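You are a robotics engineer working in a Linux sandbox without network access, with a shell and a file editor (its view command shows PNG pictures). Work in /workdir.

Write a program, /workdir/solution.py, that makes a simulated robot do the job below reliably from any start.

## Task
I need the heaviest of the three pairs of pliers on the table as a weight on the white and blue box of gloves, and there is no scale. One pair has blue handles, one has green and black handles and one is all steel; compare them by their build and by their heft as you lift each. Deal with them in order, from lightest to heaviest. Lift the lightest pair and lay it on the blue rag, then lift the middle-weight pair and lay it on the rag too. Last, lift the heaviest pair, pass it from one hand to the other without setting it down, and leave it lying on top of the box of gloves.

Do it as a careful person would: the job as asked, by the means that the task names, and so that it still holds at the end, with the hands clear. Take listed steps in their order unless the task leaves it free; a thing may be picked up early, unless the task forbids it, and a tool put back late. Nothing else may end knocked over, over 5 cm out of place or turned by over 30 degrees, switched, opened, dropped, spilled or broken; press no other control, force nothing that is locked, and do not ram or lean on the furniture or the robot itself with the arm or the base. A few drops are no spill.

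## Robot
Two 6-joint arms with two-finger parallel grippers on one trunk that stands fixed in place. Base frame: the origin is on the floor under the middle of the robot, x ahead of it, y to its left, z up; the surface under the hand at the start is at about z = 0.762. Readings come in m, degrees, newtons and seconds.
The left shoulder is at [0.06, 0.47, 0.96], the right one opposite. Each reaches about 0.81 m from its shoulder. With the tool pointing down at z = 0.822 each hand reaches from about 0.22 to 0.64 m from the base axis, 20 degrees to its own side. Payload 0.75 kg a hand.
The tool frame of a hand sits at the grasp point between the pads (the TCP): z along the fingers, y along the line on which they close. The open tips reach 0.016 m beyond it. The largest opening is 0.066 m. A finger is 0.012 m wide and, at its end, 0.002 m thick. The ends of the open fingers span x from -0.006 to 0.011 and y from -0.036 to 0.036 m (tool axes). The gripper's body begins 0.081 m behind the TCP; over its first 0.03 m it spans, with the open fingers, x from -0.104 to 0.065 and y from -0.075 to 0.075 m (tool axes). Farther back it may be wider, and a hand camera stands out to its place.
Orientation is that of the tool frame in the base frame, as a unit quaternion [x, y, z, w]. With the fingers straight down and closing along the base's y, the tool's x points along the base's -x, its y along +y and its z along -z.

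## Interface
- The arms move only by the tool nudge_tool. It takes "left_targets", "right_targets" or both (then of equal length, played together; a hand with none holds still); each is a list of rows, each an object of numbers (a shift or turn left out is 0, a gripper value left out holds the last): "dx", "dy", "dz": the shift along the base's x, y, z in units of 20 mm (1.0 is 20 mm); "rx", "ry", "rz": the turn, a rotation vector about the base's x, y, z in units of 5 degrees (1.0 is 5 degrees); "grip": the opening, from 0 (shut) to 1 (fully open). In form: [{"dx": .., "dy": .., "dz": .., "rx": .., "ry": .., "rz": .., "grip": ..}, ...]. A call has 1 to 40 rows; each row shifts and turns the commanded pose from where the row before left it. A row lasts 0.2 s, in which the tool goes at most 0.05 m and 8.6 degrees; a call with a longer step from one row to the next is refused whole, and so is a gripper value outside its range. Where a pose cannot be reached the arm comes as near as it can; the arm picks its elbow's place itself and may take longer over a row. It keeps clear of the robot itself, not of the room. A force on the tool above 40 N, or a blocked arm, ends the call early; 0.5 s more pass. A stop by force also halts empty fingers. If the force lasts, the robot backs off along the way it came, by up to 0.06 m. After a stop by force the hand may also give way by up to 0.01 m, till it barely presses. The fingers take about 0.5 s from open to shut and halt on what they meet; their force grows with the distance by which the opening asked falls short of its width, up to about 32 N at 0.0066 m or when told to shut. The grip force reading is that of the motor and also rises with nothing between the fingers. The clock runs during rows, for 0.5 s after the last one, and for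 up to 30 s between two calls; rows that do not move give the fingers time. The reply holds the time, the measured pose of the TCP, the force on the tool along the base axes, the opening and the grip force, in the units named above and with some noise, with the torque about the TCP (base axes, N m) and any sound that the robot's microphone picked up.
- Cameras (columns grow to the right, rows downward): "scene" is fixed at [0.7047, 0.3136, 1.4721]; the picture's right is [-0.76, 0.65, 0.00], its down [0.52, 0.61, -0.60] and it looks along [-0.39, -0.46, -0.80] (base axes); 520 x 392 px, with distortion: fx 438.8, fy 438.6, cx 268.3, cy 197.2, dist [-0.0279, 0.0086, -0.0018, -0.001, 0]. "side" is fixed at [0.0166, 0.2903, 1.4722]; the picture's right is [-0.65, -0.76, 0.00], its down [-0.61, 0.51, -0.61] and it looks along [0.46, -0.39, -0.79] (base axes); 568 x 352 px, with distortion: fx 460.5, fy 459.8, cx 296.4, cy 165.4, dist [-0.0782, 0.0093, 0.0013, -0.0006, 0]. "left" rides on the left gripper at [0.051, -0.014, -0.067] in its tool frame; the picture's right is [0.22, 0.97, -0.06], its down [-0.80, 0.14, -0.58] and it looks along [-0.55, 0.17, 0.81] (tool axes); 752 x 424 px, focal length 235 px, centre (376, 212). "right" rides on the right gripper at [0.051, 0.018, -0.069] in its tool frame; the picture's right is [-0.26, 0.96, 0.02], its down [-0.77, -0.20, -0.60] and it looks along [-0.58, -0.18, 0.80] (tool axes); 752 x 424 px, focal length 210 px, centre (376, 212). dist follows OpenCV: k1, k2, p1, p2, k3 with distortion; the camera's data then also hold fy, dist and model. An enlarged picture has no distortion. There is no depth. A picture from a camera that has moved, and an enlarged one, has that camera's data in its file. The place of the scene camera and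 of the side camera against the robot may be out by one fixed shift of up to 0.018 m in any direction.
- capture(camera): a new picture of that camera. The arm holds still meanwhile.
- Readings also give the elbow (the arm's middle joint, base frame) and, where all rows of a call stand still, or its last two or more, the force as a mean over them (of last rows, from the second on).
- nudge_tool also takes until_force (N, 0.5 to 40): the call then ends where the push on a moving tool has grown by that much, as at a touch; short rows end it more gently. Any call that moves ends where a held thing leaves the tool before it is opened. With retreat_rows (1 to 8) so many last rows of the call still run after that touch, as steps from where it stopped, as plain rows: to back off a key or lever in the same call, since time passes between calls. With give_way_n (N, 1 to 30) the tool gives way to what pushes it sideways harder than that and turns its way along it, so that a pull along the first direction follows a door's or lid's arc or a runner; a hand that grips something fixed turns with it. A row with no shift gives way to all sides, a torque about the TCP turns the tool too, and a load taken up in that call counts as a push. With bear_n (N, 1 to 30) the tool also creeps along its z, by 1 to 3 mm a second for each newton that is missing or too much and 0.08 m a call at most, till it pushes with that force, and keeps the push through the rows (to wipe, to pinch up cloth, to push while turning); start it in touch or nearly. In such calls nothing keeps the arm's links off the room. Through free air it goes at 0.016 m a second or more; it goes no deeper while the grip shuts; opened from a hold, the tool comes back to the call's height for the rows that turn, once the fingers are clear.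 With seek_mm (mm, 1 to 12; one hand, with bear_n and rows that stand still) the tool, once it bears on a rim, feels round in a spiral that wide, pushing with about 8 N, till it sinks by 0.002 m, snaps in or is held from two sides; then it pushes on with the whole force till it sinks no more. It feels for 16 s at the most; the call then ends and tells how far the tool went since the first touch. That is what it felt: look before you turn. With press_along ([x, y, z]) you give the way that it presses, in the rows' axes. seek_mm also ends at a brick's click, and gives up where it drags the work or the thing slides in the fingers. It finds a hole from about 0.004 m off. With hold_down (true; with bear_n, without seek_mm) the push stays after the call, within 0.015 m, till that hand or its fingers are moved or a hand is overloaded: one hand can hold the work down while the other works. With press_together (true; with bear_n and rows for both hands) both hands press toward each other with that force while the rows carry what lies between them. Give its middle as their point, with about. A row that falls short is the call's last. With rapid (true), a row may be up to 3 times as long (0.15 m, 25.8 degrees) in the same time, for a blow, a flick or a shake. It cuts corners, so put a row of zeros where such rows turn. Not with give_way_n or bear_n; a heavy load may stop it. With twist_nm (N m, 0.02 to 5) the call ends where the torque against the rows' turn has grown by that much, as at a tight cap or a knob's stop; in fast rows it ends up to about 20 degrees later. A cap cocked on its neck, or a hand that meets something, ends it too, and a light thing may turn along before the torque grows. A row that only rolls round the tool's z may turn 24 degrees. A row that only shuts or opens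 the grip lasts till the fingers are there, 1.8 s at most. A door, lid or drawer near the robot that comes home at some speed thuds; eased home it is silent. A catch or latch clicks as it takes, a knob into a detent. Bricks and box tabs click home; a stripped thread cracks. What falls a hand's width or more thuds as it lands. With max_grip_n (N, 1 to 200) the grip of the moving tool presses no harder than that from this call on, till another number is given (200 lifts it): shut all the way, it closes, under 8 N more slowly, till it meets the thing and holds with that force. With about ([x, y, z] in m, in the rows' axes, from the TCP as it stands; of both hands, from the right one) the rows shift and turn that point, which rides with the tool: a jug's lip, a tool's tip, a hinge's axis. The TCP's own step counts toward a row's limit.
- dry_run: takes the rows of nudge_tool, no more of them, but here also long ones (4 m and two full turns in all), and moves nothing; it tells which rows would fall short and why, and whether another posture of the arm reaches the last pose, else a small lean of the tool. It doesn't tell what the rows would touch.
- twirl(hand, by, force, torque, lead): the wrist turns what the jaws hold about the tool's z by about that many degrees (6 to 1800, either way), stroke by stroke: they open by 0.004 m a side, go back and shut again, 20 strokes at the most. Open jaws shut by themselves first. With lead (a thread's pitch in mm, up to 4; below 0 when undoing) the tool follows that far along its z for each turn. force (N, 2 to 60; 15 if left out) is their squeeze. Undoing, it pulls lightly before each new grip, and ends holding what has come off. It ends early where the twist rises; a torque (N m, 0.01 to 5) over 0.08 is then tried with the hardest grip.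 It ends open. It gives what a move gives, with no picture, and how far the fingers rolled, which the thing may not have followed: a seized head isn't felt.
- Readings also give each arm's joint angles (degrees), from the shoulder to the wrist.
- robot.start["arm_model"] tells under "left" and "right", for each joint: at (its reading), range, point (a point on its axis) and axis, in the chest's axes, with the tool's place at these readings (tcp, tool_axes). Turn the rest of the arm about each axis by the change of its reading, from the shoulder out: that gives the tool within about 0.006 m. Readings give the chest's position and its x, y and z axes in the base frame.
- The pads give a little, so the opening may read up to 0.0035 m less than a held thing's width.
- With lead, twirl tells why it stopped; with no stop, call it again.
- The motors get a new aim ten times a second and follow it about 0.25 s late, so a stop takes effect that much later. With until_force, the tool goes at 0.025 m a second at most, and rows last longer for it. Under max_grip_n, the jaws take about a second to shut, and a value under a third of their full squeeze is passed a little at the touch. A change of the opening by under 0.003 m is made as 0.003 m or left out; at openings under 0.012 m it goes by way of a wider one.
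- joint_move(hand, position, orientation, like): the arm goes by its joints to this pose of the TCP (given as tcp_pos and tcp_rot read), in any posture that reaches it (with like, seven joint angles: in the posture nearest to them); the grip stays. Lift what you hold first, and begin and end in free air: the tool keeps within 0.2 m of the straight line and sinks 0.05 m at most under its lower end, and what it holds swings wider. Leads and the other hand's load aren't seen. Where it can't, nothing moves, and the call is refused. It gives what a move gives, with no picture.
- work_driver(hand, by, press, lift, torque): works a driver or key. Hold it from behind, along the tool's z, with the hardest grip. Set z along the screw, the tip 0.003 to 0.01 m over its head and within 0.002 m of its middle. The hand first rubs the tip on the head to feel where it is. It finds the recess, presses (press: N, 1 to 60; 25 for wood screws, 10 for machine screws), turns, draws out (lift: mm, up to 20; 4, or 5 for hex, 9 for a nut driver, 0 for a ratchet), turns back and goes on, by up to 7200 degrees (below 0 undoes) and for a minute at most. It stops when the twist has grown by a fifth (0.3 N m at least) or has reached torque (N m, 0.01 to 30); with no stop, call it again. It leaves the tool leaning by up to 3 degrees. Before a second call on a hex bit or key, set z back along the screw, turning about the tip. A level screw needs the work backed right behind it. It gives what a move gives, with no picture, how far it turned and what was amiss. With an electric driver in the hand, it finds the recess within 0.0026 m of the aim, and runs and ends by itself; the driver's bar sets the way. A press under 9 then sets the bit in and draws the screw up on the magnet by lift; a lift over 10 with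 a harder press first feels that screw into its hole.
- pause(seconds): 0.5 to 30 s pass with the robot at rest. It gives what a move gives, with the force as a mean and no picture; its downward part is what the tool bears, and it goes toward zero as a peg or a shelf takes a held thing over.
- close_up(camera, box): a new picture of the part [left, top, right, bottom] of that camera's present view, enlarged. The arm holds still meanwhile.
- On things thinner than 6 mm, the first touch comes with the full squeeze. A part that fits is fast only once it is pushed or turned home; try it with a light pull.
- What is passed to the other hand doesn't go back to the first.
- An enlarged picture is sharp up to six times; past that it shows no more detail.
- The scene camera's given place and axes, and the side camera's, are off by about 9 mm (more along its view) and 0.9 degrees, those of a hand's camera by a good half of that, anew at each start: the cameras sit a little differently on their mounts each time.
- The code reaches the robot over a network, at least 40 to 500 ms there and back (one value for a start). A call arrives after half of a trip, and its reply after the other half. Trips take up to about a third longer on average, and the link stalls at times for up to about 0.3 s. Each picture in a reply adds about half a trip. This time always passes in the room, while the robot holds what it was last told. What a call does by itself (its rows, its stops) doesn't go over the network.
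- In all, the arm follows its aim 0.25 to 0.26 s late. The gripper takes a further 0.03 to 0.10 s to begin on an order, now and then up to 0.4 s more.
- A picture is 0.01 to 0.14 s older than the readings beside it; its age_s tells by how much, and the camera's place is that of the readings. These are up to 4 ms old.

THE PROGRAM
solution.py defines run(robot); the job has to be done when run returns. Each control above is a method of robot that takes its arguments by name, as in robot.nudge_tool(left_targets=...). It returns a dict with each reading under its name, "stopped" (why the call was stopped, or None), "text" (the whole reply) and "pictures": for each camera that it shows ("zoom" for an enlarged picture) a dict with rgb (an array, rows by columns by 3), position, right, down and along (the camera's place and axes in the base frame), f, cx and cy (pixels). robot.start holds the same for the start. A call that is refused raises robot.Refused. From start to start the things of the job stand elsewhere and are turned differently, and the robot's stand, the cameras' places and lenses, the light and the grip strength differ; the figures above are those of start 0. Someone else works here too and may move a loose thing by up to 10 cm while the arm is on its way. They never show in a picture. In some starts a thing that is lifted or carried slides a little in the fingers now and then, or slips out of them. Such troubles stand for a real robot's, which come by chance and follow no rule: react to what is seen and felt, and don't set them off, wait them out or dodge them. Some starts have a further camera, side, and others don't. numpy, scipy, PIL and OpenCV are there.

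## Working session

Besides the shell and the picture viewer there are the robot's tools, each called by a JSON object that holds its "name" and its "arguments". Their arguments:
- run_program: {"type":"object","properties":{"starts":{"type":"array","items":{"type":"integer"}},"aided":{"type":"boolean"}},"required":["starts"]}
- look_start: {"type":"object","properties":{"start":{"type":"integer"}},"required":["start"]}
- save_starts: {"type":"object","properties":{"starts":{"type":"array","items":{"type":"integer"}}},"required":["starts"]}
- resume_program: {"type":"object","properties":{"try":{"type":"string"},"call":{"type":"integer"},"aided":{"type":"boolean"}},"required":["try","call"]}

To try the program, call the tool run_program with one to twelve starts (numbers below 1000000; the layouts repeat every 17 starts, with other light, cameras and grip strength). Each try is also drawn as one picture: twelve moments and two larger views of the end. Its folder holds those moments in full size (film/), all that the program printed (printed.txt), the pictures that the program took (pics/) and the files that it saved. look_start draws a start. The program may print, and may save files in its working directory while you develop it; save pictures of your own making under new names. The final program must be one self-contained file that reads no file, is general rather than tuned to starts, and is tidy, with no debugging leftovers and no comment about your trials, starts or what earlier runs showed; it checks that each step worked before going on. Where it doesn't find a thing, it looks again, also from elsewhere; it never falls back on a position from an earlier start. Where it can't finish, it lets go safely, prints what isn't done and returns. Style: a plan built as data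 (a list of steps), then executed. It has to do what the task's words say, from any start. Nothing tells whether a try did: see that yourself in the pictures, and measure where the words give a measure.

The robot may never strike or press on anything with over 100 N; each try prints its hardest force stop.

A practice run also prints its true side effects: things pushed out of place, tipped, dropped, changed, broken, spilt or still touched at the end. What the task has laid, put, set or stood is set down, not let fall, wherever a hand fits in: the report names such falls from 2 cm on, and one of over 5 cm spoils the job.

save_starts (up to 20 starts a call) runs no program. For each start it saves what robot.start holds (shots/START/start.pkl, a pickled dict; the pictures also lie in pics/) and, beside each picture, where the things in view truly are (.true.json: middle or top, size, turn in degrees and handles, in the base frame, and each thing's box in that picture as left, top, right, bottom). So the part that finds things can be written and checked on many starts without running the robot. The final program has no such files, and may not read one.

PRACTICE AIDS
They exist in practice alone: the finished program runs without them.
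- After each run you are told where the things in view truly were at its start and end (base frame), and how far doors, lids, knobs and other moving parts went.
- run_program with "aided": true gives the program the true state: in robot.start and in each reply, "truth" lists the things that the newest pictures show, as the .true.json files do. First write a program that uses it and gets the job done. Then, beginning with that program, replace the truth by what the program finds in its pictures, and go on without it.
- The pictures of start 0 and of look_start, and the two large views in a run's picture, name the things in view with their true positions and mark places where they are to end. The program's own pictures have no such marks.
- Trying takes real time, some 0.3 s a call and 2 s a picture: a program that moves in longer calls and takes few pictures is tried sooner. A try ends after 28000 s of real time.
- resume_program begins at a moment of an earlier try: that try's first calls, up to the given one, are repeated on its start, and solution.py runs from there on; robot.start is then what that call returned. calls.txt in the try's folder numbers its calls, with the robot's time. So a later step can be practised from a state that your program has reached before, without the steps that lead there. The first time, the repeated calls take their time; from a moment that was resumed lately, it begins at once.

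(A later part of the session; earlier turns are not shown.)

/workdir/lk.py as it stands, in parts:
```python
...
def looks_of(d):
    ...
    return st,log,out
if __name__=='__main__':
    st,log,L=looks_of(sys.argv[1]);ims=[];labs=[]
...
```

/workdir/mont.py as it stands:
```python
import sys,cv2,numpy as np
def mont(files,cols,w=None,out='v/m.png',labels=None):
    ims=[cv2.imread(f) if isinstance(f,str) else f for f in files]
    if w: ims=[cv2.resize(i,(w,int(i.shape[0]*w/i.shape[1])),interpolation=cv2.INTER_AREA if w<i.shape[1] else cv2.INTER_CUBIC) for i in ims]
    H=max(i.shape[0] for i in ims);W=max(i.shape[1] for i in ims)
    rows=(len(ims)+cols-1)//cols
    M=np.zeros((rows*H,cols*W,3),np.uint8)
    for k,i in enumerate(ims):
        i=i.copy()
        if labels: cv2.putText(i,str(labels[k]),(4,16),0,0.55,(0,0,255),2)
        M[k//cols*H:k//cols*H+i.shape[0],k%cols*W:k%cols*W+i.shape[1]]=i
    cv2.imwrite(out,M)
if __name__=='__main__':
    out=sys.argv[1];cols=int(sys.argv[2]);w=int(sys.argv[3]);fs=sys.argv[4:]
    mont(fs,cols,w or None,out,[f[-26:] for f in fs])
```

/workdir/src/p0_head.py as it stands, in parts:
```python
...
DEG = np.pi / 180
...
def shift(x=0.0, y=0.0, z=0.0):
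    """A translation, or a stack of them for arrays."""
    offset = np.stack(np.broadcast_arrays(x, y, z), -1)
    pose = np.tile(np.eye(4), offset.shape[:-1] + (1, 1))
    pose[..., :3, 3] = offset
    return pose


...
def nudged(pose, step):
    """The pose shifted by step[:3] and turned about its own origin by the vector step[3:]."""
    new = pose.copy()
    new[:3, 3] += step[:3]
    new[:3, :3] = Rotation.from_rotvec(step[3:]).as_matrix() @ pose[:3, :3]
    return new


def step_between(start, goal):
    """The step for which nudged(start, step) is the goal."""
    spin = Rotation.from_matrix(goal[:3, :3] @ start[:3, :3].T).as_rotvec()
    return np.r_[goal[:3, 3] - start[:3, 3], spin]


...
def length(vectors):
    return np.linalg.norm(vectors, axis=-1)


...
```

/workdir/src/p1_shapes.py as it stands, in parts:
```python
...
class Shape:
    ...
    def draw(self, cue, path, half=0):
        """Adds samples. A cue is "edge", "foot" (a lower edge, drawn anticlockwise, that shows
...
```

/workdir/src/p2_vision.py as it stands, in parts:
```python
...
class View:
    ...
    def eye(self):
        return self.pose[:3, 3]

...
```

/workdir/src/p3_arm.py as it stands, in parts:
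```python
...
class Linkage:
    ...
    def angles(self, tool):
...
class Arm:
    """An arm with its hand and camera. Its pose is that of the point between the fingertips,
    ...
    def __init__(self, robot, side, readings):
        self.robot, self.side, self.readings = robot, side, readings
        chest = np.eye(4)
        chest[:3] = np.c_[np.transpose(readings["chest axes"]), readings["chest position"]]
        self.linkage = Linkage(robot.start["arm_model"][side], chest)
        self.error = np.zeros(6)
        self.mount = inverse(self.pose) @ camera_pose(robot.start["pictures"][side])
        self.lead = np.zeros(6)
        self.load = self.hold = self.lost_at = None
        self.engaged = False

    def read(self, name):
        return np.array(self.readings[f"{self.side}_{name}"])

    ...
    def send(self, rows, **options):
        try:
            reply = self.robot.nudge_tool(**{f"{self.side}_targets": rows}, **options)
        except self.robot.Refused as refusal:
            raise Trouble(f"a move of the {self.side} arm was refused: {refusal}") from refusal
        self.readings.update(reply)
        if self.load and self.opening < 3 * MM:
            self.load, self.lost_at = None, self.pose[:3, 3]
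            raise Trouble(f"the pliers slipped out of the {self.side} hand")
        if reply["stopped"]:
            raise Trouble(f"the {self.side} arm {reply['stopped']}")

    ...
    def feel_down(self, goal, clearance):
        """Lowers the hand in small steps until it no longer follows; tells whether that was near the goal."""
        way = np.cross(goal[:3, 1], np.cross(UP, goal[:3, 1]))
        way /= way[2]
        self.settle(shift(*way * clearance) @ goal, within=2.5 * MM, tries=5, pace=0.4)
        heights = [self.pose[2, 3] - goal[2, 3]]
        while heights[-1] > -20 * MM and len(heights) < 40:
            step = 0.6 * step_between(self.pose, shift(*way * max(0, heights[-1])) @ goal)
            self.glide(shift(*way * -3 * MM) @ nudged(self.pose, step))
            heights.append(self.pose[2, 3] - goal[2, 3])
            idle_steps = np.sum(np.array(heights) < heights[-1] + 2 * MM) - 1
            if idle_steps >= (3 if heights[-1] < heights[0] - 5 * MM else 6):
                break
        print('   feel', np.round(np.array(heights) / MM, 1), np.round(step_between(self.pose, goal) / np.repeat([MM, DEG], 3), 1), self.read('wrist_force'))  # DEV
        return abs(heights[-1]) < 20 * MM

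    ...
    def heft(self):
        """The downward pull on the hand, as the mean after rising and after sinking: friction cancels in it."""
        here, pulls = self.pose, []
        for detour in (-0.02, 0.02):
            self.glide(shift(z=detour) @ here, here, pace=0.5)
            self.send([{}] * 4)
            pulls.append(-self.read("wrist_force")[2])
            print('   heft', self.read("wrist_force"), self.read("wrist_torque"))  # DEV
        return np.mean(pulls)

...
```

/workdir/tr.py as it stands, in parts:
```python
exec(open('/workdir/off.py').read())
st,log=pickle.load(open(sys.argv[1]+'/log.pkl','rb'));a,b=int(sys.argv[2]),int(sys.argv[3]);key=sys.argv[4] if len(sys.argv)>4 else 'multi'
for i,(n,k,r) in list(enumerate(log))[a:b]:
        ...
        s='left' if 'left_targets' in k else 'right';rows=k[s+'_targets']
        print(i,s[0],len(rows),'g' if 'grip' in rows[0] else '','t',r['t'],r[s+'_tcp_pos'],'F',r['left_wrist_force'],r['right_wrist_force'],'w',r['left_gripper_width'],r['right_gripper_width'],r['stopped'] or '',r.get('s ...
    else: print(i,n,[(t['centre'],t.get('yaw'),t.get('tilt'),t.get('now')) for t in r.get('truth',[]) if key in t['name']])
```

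View /workdir/v/m.png

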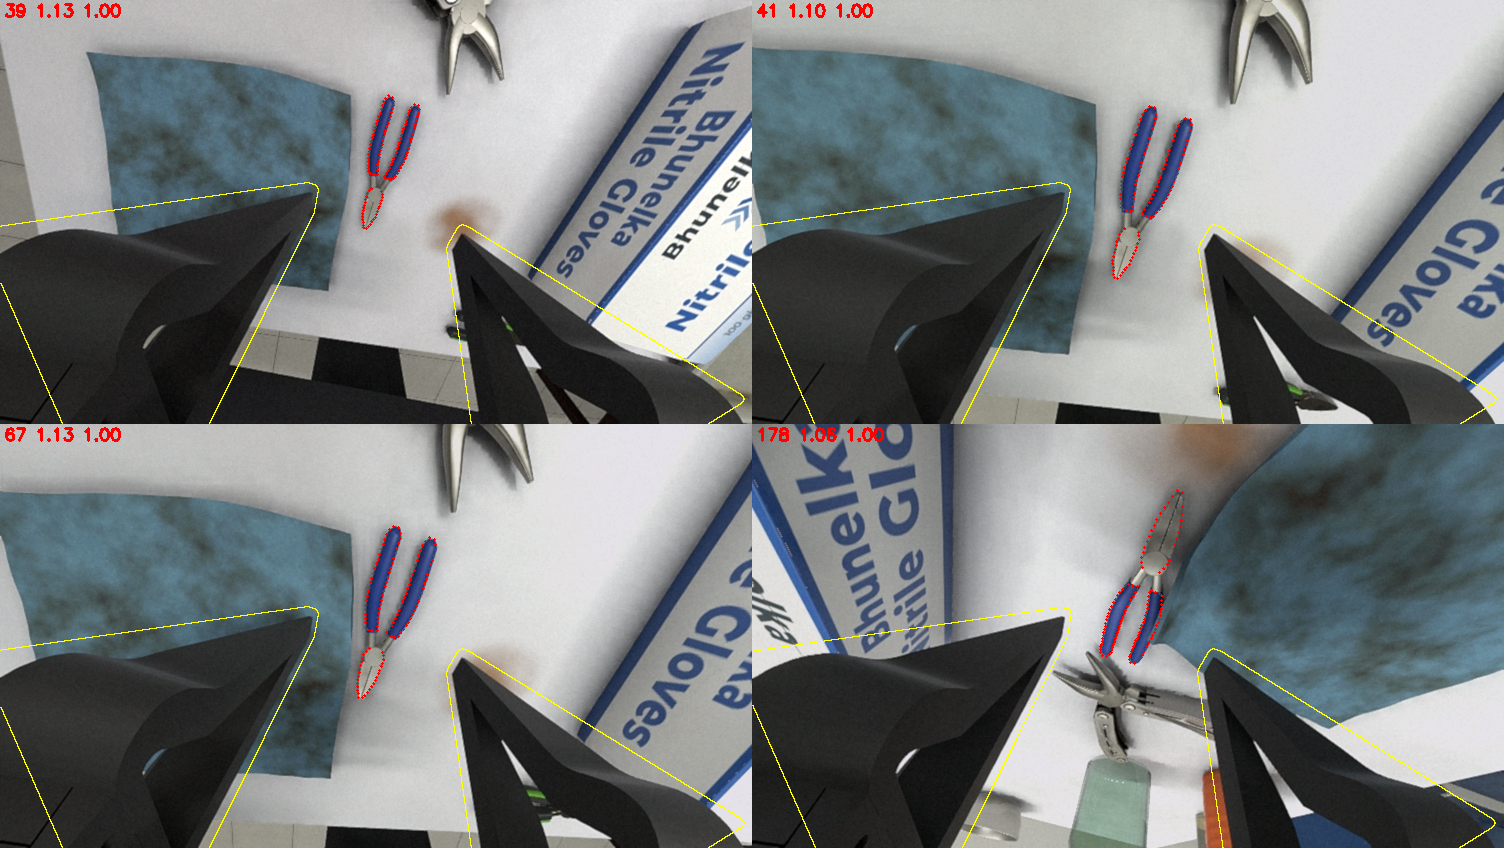

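```bash
cd /workdir && for s in 17 18; do grep -i 'heft\|clasp\|rests\|While\|feel' runs/010_start$s/dev.txt | cut -c1-200; echo; done;  grep -v 'cands\|settle\|heft' runs/010_start27/dev.txt | cut -c1-200
```

```text
[39]    heft [-1.8  2.5 -5.8] [-0.29 -0.25  0.09]
[41]    heft [ 9.  -9.9  2.8] [ 0.37  0.33 -0.04]
[55]    feel [12.   9.   6.1  2.7  0.1 -1.1 -1.1 -1.5] [-1.  -0.6  1.5 -0.1 -0.  -0.1] [ 3.8 -0.6 13. ]
[56]    clasp 0.0266 0.0258 22.0
[61]    heft [ 2.2 -3.7 -7.6] [-0.32 -0.29  0.05]
[63]    heft [ 7.9 -5.7  4.3] [ 0.37  0.3  -0.04]
[63] Heft of the blue-handled pliers: about 0.1 N.
[81]    feel [15.  11.9  8.5  4.9  1.9 -1.3 -3.7 -4.4 -4.6 -4.7] [-0.7  0.4  4.7  0.2  0.3 -0. ] [-4.3  4.5  4.5]
[85]    rests blue-handled pliers [-28.1023   1.2976   3.9172]
[89]    heft [ 0.  -2.2 -9.1] [-0.21 -0.33  0.25]
[91]    heft [ 1.6 -0.9  4.4] [ 0.22  0.36 -0.29]
[106]    feel [12.7  9.2  7.2  3.  -0.6 -2.5 -3.7 -4.5 -4.8 -4.6] [-0.2 -0.2  4.6 -0.   0.1 -0.1] [-8.   8.4  5.1]
[107]    clasp 0.0312 0.0296 22.4
[112]    heft [ -0.7   0.4 -10.5] [-0.16 -0.3   0.25]
[114]    heft [ 3.3 -1.2  3.5] [ 0.18  0.38 -0.29]
[114] Heft of the green-and-black pliers: about 1.2 N.
[133]    feel [13.8 11.8 10.3  7.8  3.6 -0.5 -2.7 -2.6 -5.8 -6.  -5.2 -5.4] [ 0.4 -0.1  5.4  0.1 -0.1  0.3] [-8.8  3.4  1. ]
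[137]    rests green-and-black pliers [28.2148  1.8295 -2.0397]
[141]    heft [-1.2  0.8 -8.4] [-0.21 -0.39  0.13]
[143]    heft [ 1.9 -0.9  5.9] [ 0.23  0.41 -0.12]
[157]    feel [19.  16.7 12.8  8.7  6.   5.1  5.1  5. ] [-1.4  0.9 -5.   0.3  0.5 -0. ] [-17.    9.7   8.2]
[158]    clasp 0.0149 0.0133 22.4
[163]    heft [ -1.3   0.2 -11.1] [-0.24 -0.33  0.13]
[165]    heft [ 3.  -2.1  2.7] [ 0.16  0.39 -0.08]
[165] Heft of the all-steel pliers: about 2.9 N.

[38]    heft [ 2.2 -3.1 -2.4] [0.37 0.1  0.06]
[40]    heft [  8.1 -14.8   2.6] [0.26 0.23 0.08]
[57]    feel [12.7  8.   5.5  2.7  0.6 -1.6 -3.5 -3.6 -3.6] [-1.1  0.   3.6  0.3  0.1 -0.2] [-6.3 12.9  5.3]
[58]    clasp 0.0261 0.0262 33.2
[64]    heft [ -0.9   2.5 -10.4] [-0.25 -0.24 -0.03]
[66]    heft [  6.4 -12.6   3.9] [0.28 0.27 0.04]
[66] Heft of the blue-handled pliers: about 3.4 N.
[86]    feel [13.1 10.8  7.4  5.   1.9 -0.6 -2.6 -3.1 -4.2 -4.5] [ 0.2  0.1  4.5 -0.1  0.  -0.3] [ 2.4 -0.5  7.8]
[91]    rests blue-handled pliers [33.9522 -2.2807  7.5648]
[95]    heft [-1.9  3.5 -7.9] [-0.31 -0.08  0.04]
[97]    heft [  3.6 -10.2   4.9] [ 0.37  0.13 -0.06]
[111]    feel [13.7 12.6 10.5  7.3  4.1  0.6 -0.5 -0.6 -0.6] [ 0.2  0.6  0.6  0.3 -0.2  0.5] [-0.1  0.8 18.1]
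[112]    clasp 0.0299 0.0298 33.2
[117]    heft [  2.2  -2.8 -10.1] [-0.35 -0.08  0.01]
[119]    heft [ 3.3 -6.3  2.1] [ 0.36  0.08 -0.1 ]
[119] Heft of the green-and-black pliers: about 2.5 N.
[136]    feel [12.9  9.6  7.8  5.2  0.2 -1.8 -3.  -3.8 -4.1 -4. ] [-0.7  0.3  4.   0.3  0.  -0.1] [-3.5  4.2  6.8]
[140]    rests green-and-black pliers [-30.4003  11.9929   7.3612]
[144]    heft [-1.  -0.2 -9.2] [-0.07 -0.35 -0.04]
[146]    heft [ 6.6 -4.1  4.6] [ 0.24  0.29 -0.07]
[160]    feel [19.5 17.4 16.4 12.9  9.7  7.9  7.9  7.7] [ 0.9  1.  -7.7  0.1  0.   0. ] [-21.4  15.2  11.5]
[161]    clasp 0.0175 0.015 32.7
[166]    heft [ -1.8   0.5 -11.4] [-0.21 -0.29  0.07]
[168]    heft [ 6.8 -6.1  1. ] [ 0.34  0.22 -0.03]
[168] Heft of the all-steel pliers: about 2.9 N.

[4]    viewpoint left 1.9585624528753955
[11] calibrated left [ 0.      0.      0.     -1.2427  2.4951  2.1091] 0.7623114532143263
[11]    viewpoint right 2.0185690617157066
[21] calibrated right [-0.1209 -4.119   0.5887  2.9924  3.2994  0.4837] 0.7623114532143263
[24]    align scene [ 10.9288  19.2131 -11.3335]
[25]    align side [  9.1111   4.1042 -16.5478]
[27]    note box of gloves [ 0.4724 -0.3979  0.7623] 178 size 1.020 hinge 0 m 1.23 sh 1.00
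[27]    bystander orange 0.67 [ 0.7373 -0.1092]
[27]    bystander yellow 0.59 [ 0.7274 -0.3024]
[28]    note blue-handled pliers [ 0.4061 -0.2216  0.7623] -28 size 1.001 hinge 0 m 1.05 sh 1.00
[28]    note green-and-black pliers [ 0.3512 -0.2618  0.7623] -96 size 1.033 hinge 0 m 1.02 sh 1.00
[28]    note all-steel pliers [ 0.6135 -0.2816  0.7623] 82 size 1.006 hinge 0 m 1.10 sh 0.98
[28] Done: find the things.
[28] From lightest to heaviest by build: blue-handled pliers, green-and-black pliers, all-steel pliers
[28] Done: compare the pliers by their build.
[28]    take blue-handled pliers 0.03 ('right', 'at 31,-0 lean -12 cant 0 half 0 spare 24 camx 1.0')
[37]    look ('blue-handled pliers', 0) (array([-3.4, 10.5,  4.8,  0. ,  0. ,  2.7]), 'hinge 0 m 1.15 sh 1.00')
[39]    look ('blue-handled pliers', 0) (array([-1.1, -0.9, -1.3,  0. ,  0. ,  0. ]), 'hinge 0 m 1.11 sh 1.00')
[39]    note blue-handled pliers [ 0.4062 -0.2119  0.7658] -25 size 1.001 hinge 0 m 1.11 sh 1.00
[49]    feel [11.4  8.8  6.5  4.4  1.  -2.  -3.5 -3.5 -3.4] [ 0.1 -0.1  3.4  0.1  0.3  0. ] [-6.7 -7.6  9.6]
[50]    clasp 0.0264 0.0264 23.4
[57] Heft of the blue-handled pliers: about 0.3 N.
[57] Done: lift the lightest pliers.
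[61]    look ('blue-handled pliers', 0) (array([ 2.7,  0.9,  0.5, -2.1,  3. , -1.8]), 'hinge 0 m 1.04 sh 0.84')
[63]    look ('blue rag', 0) (array([-4.8,  1.7,  2.7,  0. ,  0. ,  4. ]), 'hinge 0 m 1.15 sh 0.46')
[66]    look ('blue rag', 0) (array([ 0.2,  2.1, -0.5,  0. ,  0. ,  1.2]), 'hinge 0 m 1.16 sh 0.38')
[66]    note blue rag [ 0.4295 -0.1087  0.7644] 5 size 1.007 hinge 0 m 1.16 sh 0.38
[76]    feel [13.3  9.1  6.5  2.8  1.3 -0.6 -4.  -4.7 -4.9 -5. ] [-0.2  0.4  5.   0.1  0.   0.1] [-2.3 -1.7  4.8]
[76]    note blue-handled pliers [ 0.4681 -0.1271  0.7645] 113 size 1.001 hinge 0 m 1.04 sh 0.84
[81]    look ('blue-handled pliers', 0) (array([ 1.3,  2.1, -1.9,  0. , -0. , -3.3]), 'hinge 1 m 1.00 sh 1.00')
[81]    note blue-handled pliers [ 0.4644 -0.1272  0.7626] 109 size 1.001 hinge 1 m 1.00 sh 1.00
[81]    look ('blue rag', 0) (array([-3.6, -2. , -3.8,  0. ,  0. , -3.5]), 'hinge 0 m 1.02 sh 0.75')
[81]    note blue rag [ 0.426  -0.111   0.7606] 1 size 1.007 hinge 0 m 1.02 sh 0.75
[81]    rests blue-handled pliers [31.1346  4.0351  5.8818]
[81] Done: lay the lightest pliers on the rag.
[81]    take green-and-black pliers 0.34 ('right', 'at 26,-0 lean -22 cant 0 half 0 spare 24 camx 0.9')
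[89]    look ('green-and-black pliers', 0) (array([-11.3,   5.9,  -5. ,   0. ,   0. ,   2.5]), 'hinge 1 m 1.11 sh 1.00')
[91]    look ('green-and-black pliers', 0) (array([-0.1, -0.1,  1. ,  0. ,  0. ,  1.4]), 'hinge 1 m 1.08 sh 1.00')
[91]    note green-and-black pliers [ 0.3564 -0.251   0.7583] -93 size 1.033 hinge 1 m 1.08 sh 1.00
[100]    feel [13.6 10.4  6.9  3.1  2.8  2.6  2.4] [-1.9 -0.4 -2.4 -0.2  0.4 -0.4] [-1.4 -0.6 21.6]
[101] While trying to lift the middle-weight pliers: the right arm stopped in row 1 (right hand): the force on the tool passed its limit at 40 N (the readings are from after the stop); the commanded p
[106]    note green-and-black pliers [ 0.3492 -0.2607  0.7623] -96 size 1.038 hinge 0 m 0.87 sh 1.00
[106]    take green-and-black pliers 0.34 ('right', 'at 26,-0 lean -22 cant 0 half 0 spare 24 camx 0.9')
[114]    look ('green-and-black pliers', 0) (array([-10.7,   6. ,  -4.7,   0. ,   0. ,   3. ]), 'hinge 0 m 1.11 sh 1.00')
[116]    look ('green-and-black pliers', 0) (array([-0.4, -0.2,  2.7,  0. ,  0. ,  0.9]), 'hinge 0 m 1.05 sh 1.00')
[116]    note green-and-black pliers [ 0.3543 -0.2503  0.7603] -93 size 1.038 hinge 0 m 1.05 sh 1.00
[125]    feel [14.2 11.1  8.9  5.8  1.2  0.3  0.2  0.2] [ 0.2  0.3 -0.2  0.2 -0.1 -0.5] [-9.6 -7.2 22.9]
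[126]    clasp 0.0267 0.0285 23.0
[133] Heft of the green-and-black pliers: about 0.1 N.
[133] Done: lift the middle-weight pliers.
[136]    look ('green-and-black pliers', 0) (array([ 0.4,  1.2, -0.3, -0.4, -3.2, -0.1]), 'hinge 0 m 1.05 sh 0.84')
[138]    look ('blue rag', 0) (array([ 0.1,  1.5, -1.1,  0. ,  0. , -0.2]), 'hinge 0 m 0.96 sh 0.52')
[140]    look ('blue rag', 0) (array([-3.4, -0.7, -1.3,  0. ,  0. , -0.8]), 'hinge 0 m 1.03 sh 0.54')
[140]    note blue rag [ 0.4227 -0.1102  0.7581] 0 size 1.007 hinge 0 m 1.03 sh 0.54
[150]    feel [14.  11.5  6.4  3.5  1.5 -0.1 -0.6 -0.9 -1. ] [-2.  -2.6  1.  -0.5  0.4  0.1] [-3.5 -2.9 13.6]
[150]    note green-and-black pliers [ 0.4034 -0.1243  0.762 ] 108 size 1.038 hinge 0 m 1.05 sh 0.84
[155]    look ('green-and-black pliers', 0) (array([ 0.7,  5.9, -2.9, -0. , -0. , -0.3]), 'hinge 2 m 0.95 sh 1.00')
[155]    note green-and-black pliers [ 0.3974 -0.1254  0.7591] 108 size 1.038 hinge 2 m 0.95 sh 1.00
[155]    look ('blue rag', 0) (array([-0.6, -1.3, -2.1,  0. ,  0. , -0.8]), 'hinge 0 m 1.05 sh 0.76')
[155]    note blue rag [ 0.4222 -0.1114  0.7561] -1 size 1.007 hinge 0 m 1.05 sh 0.76
[155]    rests green-and-black pliers [-33.4236  12.1276   7.9564]
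[155] Done: lay the middle-weight pliers on the rag.
[155]    take all-steel pliers inf None
[160]    viewpoint left 3.0181817991561637
[164]    viewpoint right 2.350257644199213
[169]    take all-steel pliers 6.16 ('right', 'at 18,18 lean -30 cant 0 half 1 spare 24 camx -0.6')
[169] Shifting the all-steel pliers on the table, to where the next hand can reach them.
[178]    look ('all-steel pliers', 0) (array([9. , 1.6, 3.5, 0. , 0. , 0.6]), 'hinge 0 m 1.18 sh 1.00')
[180]    look ('all-steel pliers', 0) (array([-1.3,  1.9, -0.9,  0. ,  0. ,  0.3]), 'hinge 0 m 1.15 sh 1.00')
[180]    note all-steel pliers [ 0.6117 -0.2736  0.7648] 82 size 1.006 hinge 0 m 1.15 sh 1.00
[192]    feel [18.7 18.6 18.1 12.2  9.4  4.1  2.  -0.  -0.1  0. ] [-1.1  0.2 -0.  -0.   0.1  0.3] [-23.6 -17.6   7.8]
[193]    clasp 0.0145 0.0136 22.6
[200] Heft of the all-steel pliers: about 3.7 N.
[216]    feel [14.8 11.2 11.4  8.2  6.9  4.5  2.9  2.1  1.5  1.4] [-2.4 -2.  -1.4 -0.6  0.5 -0. ] [18.7 12.8  6.1]
[216]    note all-steel pliers [ 0.6103 -0.0468  0.7641] -168 size 1.006 hinge 0 m 1.15 sh 1.00
[221]    look ('all-steel pliers', 0) (array([ 1.1, -4.4, -2.6,  0. ,  0. ,  2.5]), 'hinge -1 m 1.19 sh 1.00')
[221]    note all-steel pliers [ 0.6084 -0.041   0.7616] -165 size 1.006 hinge -1 m 1.19 sh 1.00
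[221]    take all-steel pliers 5.97 ('left', 'at 33,-30 lean -37 cant 0 half -1 spare 24 camx -0.7')
[232]    look ('all-steel pliers', 0) (array([-0.9, 18.8, -1.9,  0. ,  0. , -1.8]), 'hinge 0 m 1.04 sh 0.98')
[234]    look ('all-steel pliers', 0) (array([ 0.3, -2. ,  1.9,  0. , -0. ,  0.3]), 'hinge -2 m 1.20 sh 0.98')
[234]    note all-steel pliers [ 0.6136 -0.058   0.7614] -167 size 1.006 hinge -2 m 1.20 sh 0.98
[243]    feel [20.7 18.8 18.9 12.   8.6  8.6  8.6  8.1] [ 2.7 -1.3 -8.1 -0.1  0.1  0.2] [ 7.  -8.8  2.6]
[244]    clasp 0.0171 0.0161 22.5
[247] Done: lift the heaviest pliers.
[248]    look ('all-steel pliers', 0) (array([  2.5,  -1.9, -18.6, -15.3, -20.2,  -3.1]), 'hinge -1 m 1.19 sh 0.91')
[248] real s 548 cpu 39
```

```bash
cd /workdir && cat > jt.py <<'E'
exec(open('/workdir/off.py').read())
def series(d,side):
    st,log=pickle.load(open(d+'/log.pkl','rb'));rd=dict(st)
    arm=Arm(types.SimpleNamespace(start=st),side,rd);L=arm.linkage
    def tool():
        t=shift(*arm.read('tcp_pos'));t[:3,:3]=Rotation.from_quat(arm.read('tcp_rot')).as_matrix();return t
    cmd=tool();out=[]
    for i,(n,k,r) in enumerate(log):
        if n!='nudge_tool' or isinstance(r,str): continue
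        rd.update(r)
        rows=k.get(side+'_targets')
        if not rows: continue
        for row in rows: cmd=nudged(cmd,np.array([row.get(c,0) for c in('dx','dy','dz','rx','ry','rz')])*np.repeat([.02,5*DEG],3))
        t=tool()
        if r['stopped']: cmd=t.copy()
        q=L.angles(t);J=np.array([step_between(L.tool(q),L.tool(q+1e-5*e))/1e-5 for e in np.eye(6)])
        tau=J@np.r_[arm.read('wrist_force'),arm.read('wrist_torque')]
        out.append((i,q,L.angles(cmd),tau,J,arm.opening,t))
    return out
if __name__=='__main__':
    o=series(sys.argv[1],sys.argv[2]);a,b=int(sys.argv[3]),int(sys.argv[4])
    for p,c in zip(o,o[1:]):
        if a<=c[0]<b: print(c[0],'z %.1f'%(c[6][2,3]*1000),'dq',(c[1]-p[1])/DEG,'lag',(c[2]-c[1])/DEG,'tau',c[3],'Jz',c[4][1:3,2])
E
python3 jt.py runs/010_start27 left 228 248; echo; python3 jt.py runs/010_start17 left 138 166
```

```text
228 z 848.9 dq [-11.02  17.51 -12.64   7.49 -11.4   33.14] lag [ 0.06 -0.64  2.33  1.1  -4.05 -1.65] tau [ 2.16  0.35  4.27 -0.24  3.48 -0.05] Jz [-0.64 -0.38]
229 z 837.9 dq [-1.7   2.62 -2.14  2.5  -1.19  2.25] lag [ 0.07 -0.85  2.55  1.08 -4.01 -1.5 ] tau [ 2.04 -0.05  4.18 -0.3   3.53 -0.06] Jz [-0.65 -0.38]
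230 z 836.6 dq [-0.13  0.05  0.1   0.05  0.11  0.19] lag [ 0.15 -1.8   3.38  1.1  -4.04 -1.64] tau [-0.77 -0.87 -2.63  0.21 -1.41 -0.04] Jz [-0.65 -0.38]
232 z 799.0 dq [  1.52  13.88 -19.98  -5.6    3.18   8.59] lag [ 0.4  -1.63  3.81  0.09 -4.02 -1.01] tau [ 2.21  1.96  5.38 -0.21  4.2   0.  ] Jz [-0.69 -0.4 ]
234 z 798.4 dq [ 0.09  0.05 -0.04 -0.32 -0.05  0.24] lag [ 0.31 -1.68  3.85  0.4  -3.97 -1.24] tau [ 1.57  0.9   4.5  -0.18  3.79  0.03] Jz [-0.69 -0.4 ]
235 z 795.6 dq [  0.91   5.96 -11.54  -3.25   4.57   4.8 ] lag [ 0.2  -1.62  3.76  0.27 -3.49 -1.19] tau [ 1.65  1.39  4.55 -0.09  4.51 -0.01] Jz [-0.71 -0.4 ]
236 z 793.8 dq [ 0.01  1.17 -2.15 -0.19  1.42  0.73] lag [-0.07 -1.9   4.63  0.57 -4.27 -1.9 ] tau [ 0.68 -2.46 -0.96  0.23  0.28 -0.05] Jz [-0.71 -0.4 ]
237 z 793.9 dq [-0.   -0.12  0.28  0.17 -0.21 -0.17] lag [-0.22 -1.31  4.05  0.85 -4.54 -2.49] tau [ 0.02 -4.07 -3.01  0.35 -1.26 -0.05] Jz [-0.71 -0.4 ]
238 z 787.0 dq [-0.08 -0.07  1.42  0.56 -1.05 -1.11] lag [-0.21 -0.73  2.2   0.39 -3.55 -1.7 ] tau [-0.92 -3.08 -3.01  0.12 -1.77 -0.04] Jz [-0.71 -0.4 ]
239 z 783.6 dq [-0.08 -0.17  1.02  0.27 -0.83 -0.45] lag [-0.14  0.38 -0.11 -0.28 -2.22 -0.77] tau [-0.69 -2.7  -2.82  0.14 -1.69 -0.06] Jz [-0.7 -0.4]
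240 z 783.6 dq [0. 0. 0. 0. 0. 0.] lag [ 0.02  1.72 -2.2  -0.54 -1.6  -0.41] tau [-0.42 -2.   -1.36  0.05 -0.36 -0.06] Jz [-0.7 -0.4]
241 z 783.5 dq [-0.02  0.07 -0.01  0.16 -0.31 -0.05] lag [ 0.2   3.13 -4.58 -1.01 -0.54  0.09] tau [-0.33 -2.91 -2.55  0.2  -1.23 -0.05] Jz [-0.7 -0.4]
242 z 783.0 dq [-0.01  0.05 -0.01  0.12  0.05 -0.07] lag [ 0.3   4.72 -7.35 -1.6   0.54  0.74] tau [-0.7  -3.37 -3.08  0.21 -1.63 -0.03] Jz [-0.7 -0.4]
243 z 783.0 dq [ 0.07  0.01 -0.11 -0.47  0.09  0.47] lag [ 0.23  4.71 -7.24 -1.13  0.44  0.27] tau [1.79 2.01 4.63 0.   4.23 0.05] Jz [-0.7 -0.4]
244 z 784.1 dq [-0.25 -3.04  5.29  0.3  -0.28 -0.88] lag [-0.08  0.22 -4.19 -0.48 -0.25 -0.23] tau [-1.38  2.43 -3.5   0.03 -5.07  0.06] Jz [-0.69 -0.39]
245 z 799.9 dq [-0.64 -4.81  6.41  0.98 -0.46 -1.36] lag [-0.01 -0.65 -2.32  0.18 -2.16 -1.28] tau [-2.68  1.83 -4.5  -0.06 -4.97  0.02] Jz [-0.68 -0.39]
246 z 842.3 dq [ -1.43 -13.02  18.5    7.07  -5.51 -10.27] lag [-0.02 -1.13 -0.73  1.46 -2.97 -2.78] tau [-1.74  2.82 -4.03  0.2  -3.71  0.02] Jz [-0.65 -0.38]

138 z 852.5 dq [ -4.99   5.73 -11.55  14.94  -3.02 -29.99] lag [ 0.29  0.01  0.44 -2.86 -1.89  2.66] tau [-0.    0.81  4.25  0.19  2.65 -0.  ] Jz [-0.56 -0.35]
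139 z 841.5 dq [ 0.    1.37 -0.45 -0.42  0.42  0.32] lag [ 0.29 -2.44  0.88 -2.42 -2.    2.31] tau [-0.06  4.28  2.57  0.1   0.33 -0.07] Jz [-0.56 -0.34]
140 z 842.3 dq [-0.02 -0.05 -0.05  0.05 -0.04 -0.17] lag [ 0.31 -2.4   0.93 -2.47 -1.96  2.48] tau [ 0.14  4.42  2.91  0.17  0.47 -0.05] Jz [-0.56 -0.34]
141 z 863.7 dq [ 0.01 -2.51  0.64 -0.2  -0.46  0.33] lag [ 0.37 -0.12  1.5  -2.21 -2.16  2.36] tau [-0.3  -2.79 -2.46 -0.17 -0.56  0.03] Jz [-0.56 -0.35]
142 z 863.5 dq [ 0.01  0.03 -0.02 -0.01 -0.02  0.02] lag [ 0.36 -0.16  1.52 -2.2  -2.14  2.34] tau [ 0.03 -3.04 -2.3  -0.1  -0.4   0.04] Jz [-0.56 -0.35]
143 z 854.2 dq [ 0.22  0.83  0.22 -0.12 -0.09 -0.13] lag [ 0.46 -0.08  1.29 -2.51 -1.58  2.74] tau [-0.63 -2.72 -2.45 -0.2  -0.91  0.06] Jz [-0.56 -0.35]
145 z 797.5 dq [-2.28 10.86 -7.99 -2.65 -2.02  3.94] lag [ 0.2   0.22 -0.03 -2.79 -1.55  3.05] tau [-0.3   0.76  4.38  0.16  2.84 -0.04] Jz [-0.59 -0.34]
147 z 798.1 dq [-0.16  0.3  -0.67  0.37  0.08 -0.32] lag [ 0.36 -0.08  0.64 -3.17 -1.63  3.36] tau [-0.8   0.55  4.11  0.18  2.2   0.02] Jz [-0.59 -0.34]
148 z 788.6 dq [-0.31  3.08 -4.13  0.82  1.26 -1.16] lag [ 0.32  0.25 -0.08 -2.92 -1.11  3.05] tau [-0.66  0.89  4.68  0.13  2.55 -0.03] Jz [-0.6  -0.34]
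149 z 788.5 dq [ 0.02  0.64 -1.26 -0.44  0.81  0.55] lag [ 0.28 -0.06  0.49 -2.91 -1.65  2.97] tau [-0.93  0.81  4.7   0.24  2.64  0.07] Jz [-0.6  -0.34]
150 z 786.1 dq [-0.04  0.16  0.32 -0.49 -0.68  0.5 ] lag [ 0.3  -0.01  1.16 -2.54 -1.95  2.57] tau [-0.04 -3.34 -2.77 -0.13 -0.71  0.06] Jz [-0.6  -0.34]
151 z 782.3 dq [ 0.03  0.26  0.16  0.56 -0.13 -0.49] lag [ 0.28  0.    1.1  -2.67 -2.26  2.57] tau [-0.03 -2.41 -0.96 -0.18  0.22 -0.06] Jz [-0.6  -0.34]
152 z 778.2 dq [-0.01  0.46  0.01  0.02 -0.56  0.03] lag [ 0.27 -0.06  1.02 -3.31 -2.27  3.16] tau [-0.47 -1.8  -0.31 -0.06  0.54  0.06] Jz [-0.6  -0.34]
153 z 775.4 dq [-0.01  0.46 -0.11 -0.63 -0.82  0.29] lag [ 0.27 -0.12  0.99 -3.17 -1.94  3.33] tau [-0.35 -1.83 -0.2  -0.06  0.59  0.04] Jz [-0.6  -0.34]
154 z 774.4 dq [ 0.02  0.12  0.09 -0.46 -0.41  0.49] lag [ 0.25  0.06  0.95 -2.88 -1.7   3.17] tau [-0.13 -3.61 -3.02 -0.17 -0.81  0.04] Jz [-0.61 -0.34]
155 z 774.4 dq [-0.03 -0.02  0.07  0.08 -0.15  0.2 ] lag [ 0.27  0.38  0.69 -2.59 -1.5   3.01] tau [-0.61 -3.37 -0.73 -0.21  0.62 -0.01] Jz [-0.61 -0.34]
156 z 774.3 dq [ 0.01  0.04 -0.06  0.    0.02  0.01] lag [ 0.27  0.65  0.39 -2.47 -1.17  2.64] tau [-1.05 -1.78  3.41 -0.09  2.36 -0.06] Jz [-0.61 -0.34]
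157 z 774.1 dq [-0.41  0.12 -0.36 -0.05  0.74 -0.39] lag [ 0.68  0.53  0.75 -2.42 -1.91  3.03] tau [-1.88 -2.03  3.09 -0.27  2.55 -0.06] Jz [-0.6  -0.34]
158 z 777.6 dq [ 0.66 -1.71  1.98  1.56  1.48 -1.05] lag [ 0.51 -2.87  0.9  -2.79 -1.07  2.77] tau [ 0.8   3.13 -3.13 -0.05 -2.98 -0.02] Jz [-0.59 -0.33]
159 z 796.1 dq [ 0.44 -3.29  2.36  0.02  1.23  0.04] lag [ 0.52 -2.93  1.2  -3.01 -1.51  3.29] tau [ 0.19  2.47 -3.53 -0.25 -3.07 -0.08] Jz [-0.59 -0.34]
160 z 857.4 dq [  1.92 -11.33   8.73   1.06  -0.37  -2.31] lag [ 0.49 -2.7   1.1  -2.52 -1.48  2.69] tau [ 0.47  2.7  -3.05 -0.11 -2.65 -0.02] Jz [-0.56 -0.35]
161 z 857.4 dq [ 0.03 -0.01 -0.11  0.27  0.46 -0.12] lag [ 0.46 -2.65  0.47 -2.79 -1.87  2.81] tau [-0.27  5.71  3.8   0.17  0.79 -0.  ] Jz [-0.56 -0.35]
162 z 857.4 dq [0. 0. 0. 0. 0. 0.] lag [ 0.46 -2.65  0.47 -2.79 -1.87  2.81] tau [-0.17  5.95  3.89  0.14  0.75 -0.08] Jz [-0.56 -0.35]
163 z 867.5 dq [-0.   -1.2   0.51 -0.57 -0.81  0.49] lag [ 0.34 -0.43  0.9  -2.84 -1.85  2.84] tau [ 0.02 -1.14 -1.79 -0.09 -0.5   0.04] Jz [-0.56 -0.36]
164 z 867.5 dq [ 0.01  0.02 -0.06 -0.17  0.17  0.1 ] lag [ 0.33 -0.45  0.96 -2.68 -2.02  2.74] tau [-0.16 -1.44 -1.71 -0.17 -0.43 -0.02] Jz [-0.56 -0.36]
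```

```bash
cd /workdir && cat > t13.py <<'E'
exec(open('/workdir/jt.py').read().split("if __name__")[0])
st,log=pickle.load(open('runs/010_start27/log.pkl','rb'))
for i in (239,241): print(log[i][1],log[i][2]['text'][:900],'\n')
o=series('runs/010_start27','left')
for c in o:
    if 232<=c[0]<245: print(c[0],c[1]/DEG,c[2]/DEG,log[c[0]][2]['left_joint angles'],log[c[0]][2]['left_wrist_force'],length(c[6][:3,3]-[.06,.47,.96]))
print(st['arm_model']['left']['range'])
import re,collections
C=collections.Counter()
for d in glob.glob('runs/0[01]*/log.pkl'):
    try: st,log=pickle.load(open(d,'rb'))
    except Exception: continue
    for n,k,r in log:
        if n=='nudge_tool' and isinstance(r,dict):
            C[re.sub(r'[-\d.]+','#',r['text'].split('\nt:')[0])[:300]]+=1
for k,v in C.most_common(): print(v,k)
E
python3 t13.py
```

```text
{'left_targets': [{'dx': 0.0015609479065370468, 'dy': -0.03454634616098136, 'dz': -0.18908204329985967, 'rx': 0.03005528902263392, 'ry': 0.0420964310724651, 'rz': -0.012678435834107505}]} t: 438.9
left_tcp_pos: [0.5601, -0.0295, 0.7836]
left_tcp_rot: [0.921, -0.202, 0.331, 0.045]
left_wrist_force: [7.7, -9.5, 1.4]
left_wrist_torque: [0.31, 0.32, 0.22]
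left_gripper_width: 0.04
left_gripper_force: 0.1
left_joint angles: [50.1, 70.4, 0.0, 32.3, -26.4, 45.4, -141.4]
left_elbow: [0.254, 0.238, 1.005]
right_tcp_pos: [0.3015, -0.4442, 1.0507]
right_tcp_rot: [0.007, 0.999, -0.023, 0.027]
right_wrist_force: [12.8, 3.6, 8.0]
right_wrist_torque: [-0.16, 0.44, -0.05]
right_gripper_width: 0.0655
right_gripper_force: 0.0
right_joint angles: [8.6, -23.7, 0.0, 115.4, -3.1, 85.8, 9.5]
right_elbow: [-0.0061, -0.48, 1.2589]
left joints allow a turn about the tool's z of: [0.0, 0.0]
chest position: [-0.0001, 0.0001, 0.96]
chest axes: [[1.0, 0.0, 0.0], [0.0, 1.0, 0.0], [0.0, 0.0, 1.0]]
stops so far: 1, the hardest at 40 N 

{'left_targets': [{'dx': 0.13814365542588747, 'dy': -0.0024710990705039543, 'dz': -0.15176737555525066, 'rx': -0.010780009805511869, 'ry': -0.015090360326590694, 'rz': 0.0388313734775543}]} t: 441.1
left_tcp_pos: [0.5604, -0.0303, 0.7835]
left_tcp_rot: [0.92, -0.203, 0.333, 0.046]
left_wrist_force: [5.8, -6.9, 2.5]
left_wrist_torque: [0.32, 0.31, 0.22]
left_gripper_width: 0.04
left_gripper_force: 0.2
left_joint angles: [50.1, 70.4, 0.0, 32.4, -26.4, 45.0, -141.4]
left_elbow: [0.254, 0.238, 1.005]
right_tcp_pos: [0.3015, -0.4442, 1.0507]
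right_tcp_rot: [0.007, 0.999, -0.023, 0.027]
right_wrist_force: [13.3, 3.6, 7.6]
right_wrist_torque: [-0.18, 0.39, -0.07]
right_gripper_width: 0.0655
right_gripper_force: 0.0
right_joint angles: [8.6, -23.7, 0.0, 115.4, -3.1, 85.8, 9.5]
right_elbow: [-0.0061, -0.48, 1.2589]
left joints allow a turn about the tool's z of: [0.0, 0.0]
chest position: [-0.0001, 0.0001, 0.96]
chest axes: [[1.0, 0.0, 0.0], [0.0, 1.0, 0.0], [0.0, 0.0, 1.0]]
stops so far: 1, the hardest at 40 N 

232 [-50.9  -15.22  32.1   28.97  41.48 137.39] [-50.5  -16.85  35.91  29.06  37.46 136.38] [50.9, 63.4, 0.0, 43.6, -29.0, 41.3, -137.4] [-18.2, 23.5, 3.5] 0.7129751047547173
234 [-50.81 -15.17  32.06  28.66  41.44 137.62] [-50.5  -16.85  35.91  29.06  37.46 136.38] [50.8, 63.6, 0.0, 43.4, -28.6, 41.4, -137.7] [-17.5, 21.4, 4.7] 0.7131065838989288
235 [-49.9   -9.21  20.52  25.41  46.01 142.42] [-49.7  -10.83  24.29  25.68  42.52 141.24] [49.9, 69.4, 0.0, 32.1, -25.4, 45.8, -142.5] [-21.5, 25.0, 5.1] 0.7279647587624004
236 [-49.89  -8.03  18.37  25.21  47.43 143.15] [-49.96  -9.93  23.    25.79  43.15 141.25] [49.9, 70.5, 0.0, 30.1, -25.4, 47.1, -143.0] [-2.0, 3.3, 4.4] 0.7288576129807522
237 [-49.9   -8.16  18.65  25.39  47.22 142.99] [-50.12  -9.47  22.7   26.24  42.68 140.5 ] [49.9, 70.5, 0.0, 30.1, -25.4, 47.1, -143.0] [4.8, -5.0, 4.5] 0.7288352420128983
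238 [-49.98  -8.23  20.07  25.95  46.17 141.87] [-50.18  -8.96  22.27  26.33  42.61 140.18] [50.0, 70.4, 0.0, 31.5, -26.0, 46.1, -141.9] [7.5, -9.7, 2.0] 0.7285822191077682
239 [-50.06  -8.4   21.09  26.22  45.34 141.42] [-50.2   -8.02  20.99  25.93  43.12 140.65] [50.1, 70.4, 0.0, 32.3, -26.4, 45.4, -141.4] [7.7, -9.5, 1.4] 0.728503411110751
240 [-50.06  -8.4   21.09  26.22  45.34 141.42] [-50.04  -6.68  18.89  25.68  43.74 141.02] [50.1, 70.4, 0.0, 32.3, -26.4, 45.4, -141.4] [1.7, -3.0, 2.6] 0.728503411110751
241 [-50.08  -8.33  21.08  26.38  45.03 141.37] [-49.88  -5.2   16.51  25.37  44.49 141.46] [50.1, 70.4, 0.0, 32.4, -26.4, 45.0, -141.4] [5.8, -6.9, 2.5] 0.7292821813262682
242 [-50.09  -8.28  21.07  26.5   45.08 141.3 ] [-49.79  -3.56  13.73  24.91  45.61 142.04] [50.1, 70.4, 0.0, 32.5, -26.5, 44.9, -141.3] [7.0, -8.8, 2.6] 0.7291976138194638
243 [-50.02  -8.27  20.97  26.04  45.17 141.77] [-49.79  -3.56  13.73  24.91  45.61 142.04] [50.0, 70.4, 0.0, 32.4, -26.2, 45.0, -141.6] [-19.7, 23.6, 4.2] 0.7291289940744367
244 [-50.27 -11.31  26.25  26.34  44.89 140.89] [-50.35 -11.09  22.06  25.86  44.64 140.67] [50.3, 67.5, 0.0, 37.5, -26.4, 44.9, -140.9] [23.3, -25.8, -12.8] 0.718438598628999
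[[-175.0, 175.0], [-104.0, 70.0], [0.0, 0.0], [2.0, 178.0], [-175.0, 175.0], [-105.0, 126.0], [-175.0, 175.0]]Traceback (most recent call last):
  File "/workdir/t13.py", line 13, in <module>
    for n,k,r in log:
        ^^^^^
ValueError: too many values to unpack (expected 3)
```

```bash
cd /workdir && for s in 17 18; do grep -i 'steel' runs/010_start$s/dev.txt | cut -c1-200; done; cat > t13.py <<'E'
exec(open('/workdir/lk.py').read().split("if __name__")[0])
ims=[];labs=[]
for s in (17,18,27):
    st,log,L=looks_of(f'runs/010_start{s}')
    for i,v,like,seen,hand,n in L[-2:]:
        im=draw(v,[seen or like],1)[:,150:650];ims.append(im);labs.append(f'{s} {i}')
mont(ims[::2]+ims[1::2],3,None,'v/m.png',labs)
E
python3 t13.py
```

```text
[33]    note all-steel pliers [0.5798 0.109  0.7706] 86 size 0.988 hinge 0 m 1.06 sh 0.80
[33] From lightest to heaviest by build: blue-handled pliers, green-and-black pliers, all-steel pliers
[137]    take all-steel pliers 2.6 ('left', 'at 18,18 lean -30 cant 0 half 1 spare 24 camx -0.6')
[145]    look ('all-steel pliers', 0) (array([-19.2,   1.1, -14.6,   0. ,   0. ,  -3.5]), 'hinge 0 m 1.16 sh 1.00')
[147]    look ('all-steel pliers', 0) (array([ 1.2,  0.3, -1.2,  0. ,  0. , -0.3]), 'hinge 0 m 1.07 sh 1.00')
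[147]    note all-steel pliers [0.575  0.0917 0.7548] 82 size 0.988 hinge 0 m 1.07 sh 1.00
[165] Heft of the all-steel pliers: about 2.9 N.
[166]    look ('all-steel pliers', 0) (array([ 0.5,  1.8, -3.7, -0.1,  2.9, -0.5]), 'hinge 0 m 1.13 sh 0.84')
[32]    note all-steel pliers [0.5924 0.0223 0.7687] 144 size 1.003 hinge 0 m 1.18 sh 0.97
[32] From lightest to heaviest by build: blue-handled pliers, green-and-black pliers, all-steel pliers
[140]    take all-steel pliers 3.85 ('left', 'at 20,-20 lean -30 cant -18 half -1 spare 24 camx -0.7')
[148]    look ('all-steel pliers', 0) (array([ 0.4, -3. , -1.1,  0. ,  0. ,  1.4]), 'hinge 0 m 1.25 sh 0.99')
[150]    look ('all-steel pliers', 0) (array([ 0.1, -1.1, -0.3,  0. ,  0. , -0.1]), 'hinge 0 m 1.17 sh 0.98')
[150]    note all-steel pliers [0.5949 0.0265 0.7673] 146 size 1.003 hinge 0 m 1.17 sh 0.98
[168] Heft of the all-steel pliers: about 2.9 N.
[169]    look ('all-steel pliers', 0) (array([ 1.9, -0.6, -8.6,  2.5, -1.2, -1.3]), 'hinge -1 m 1.15 sh 0.90')
```

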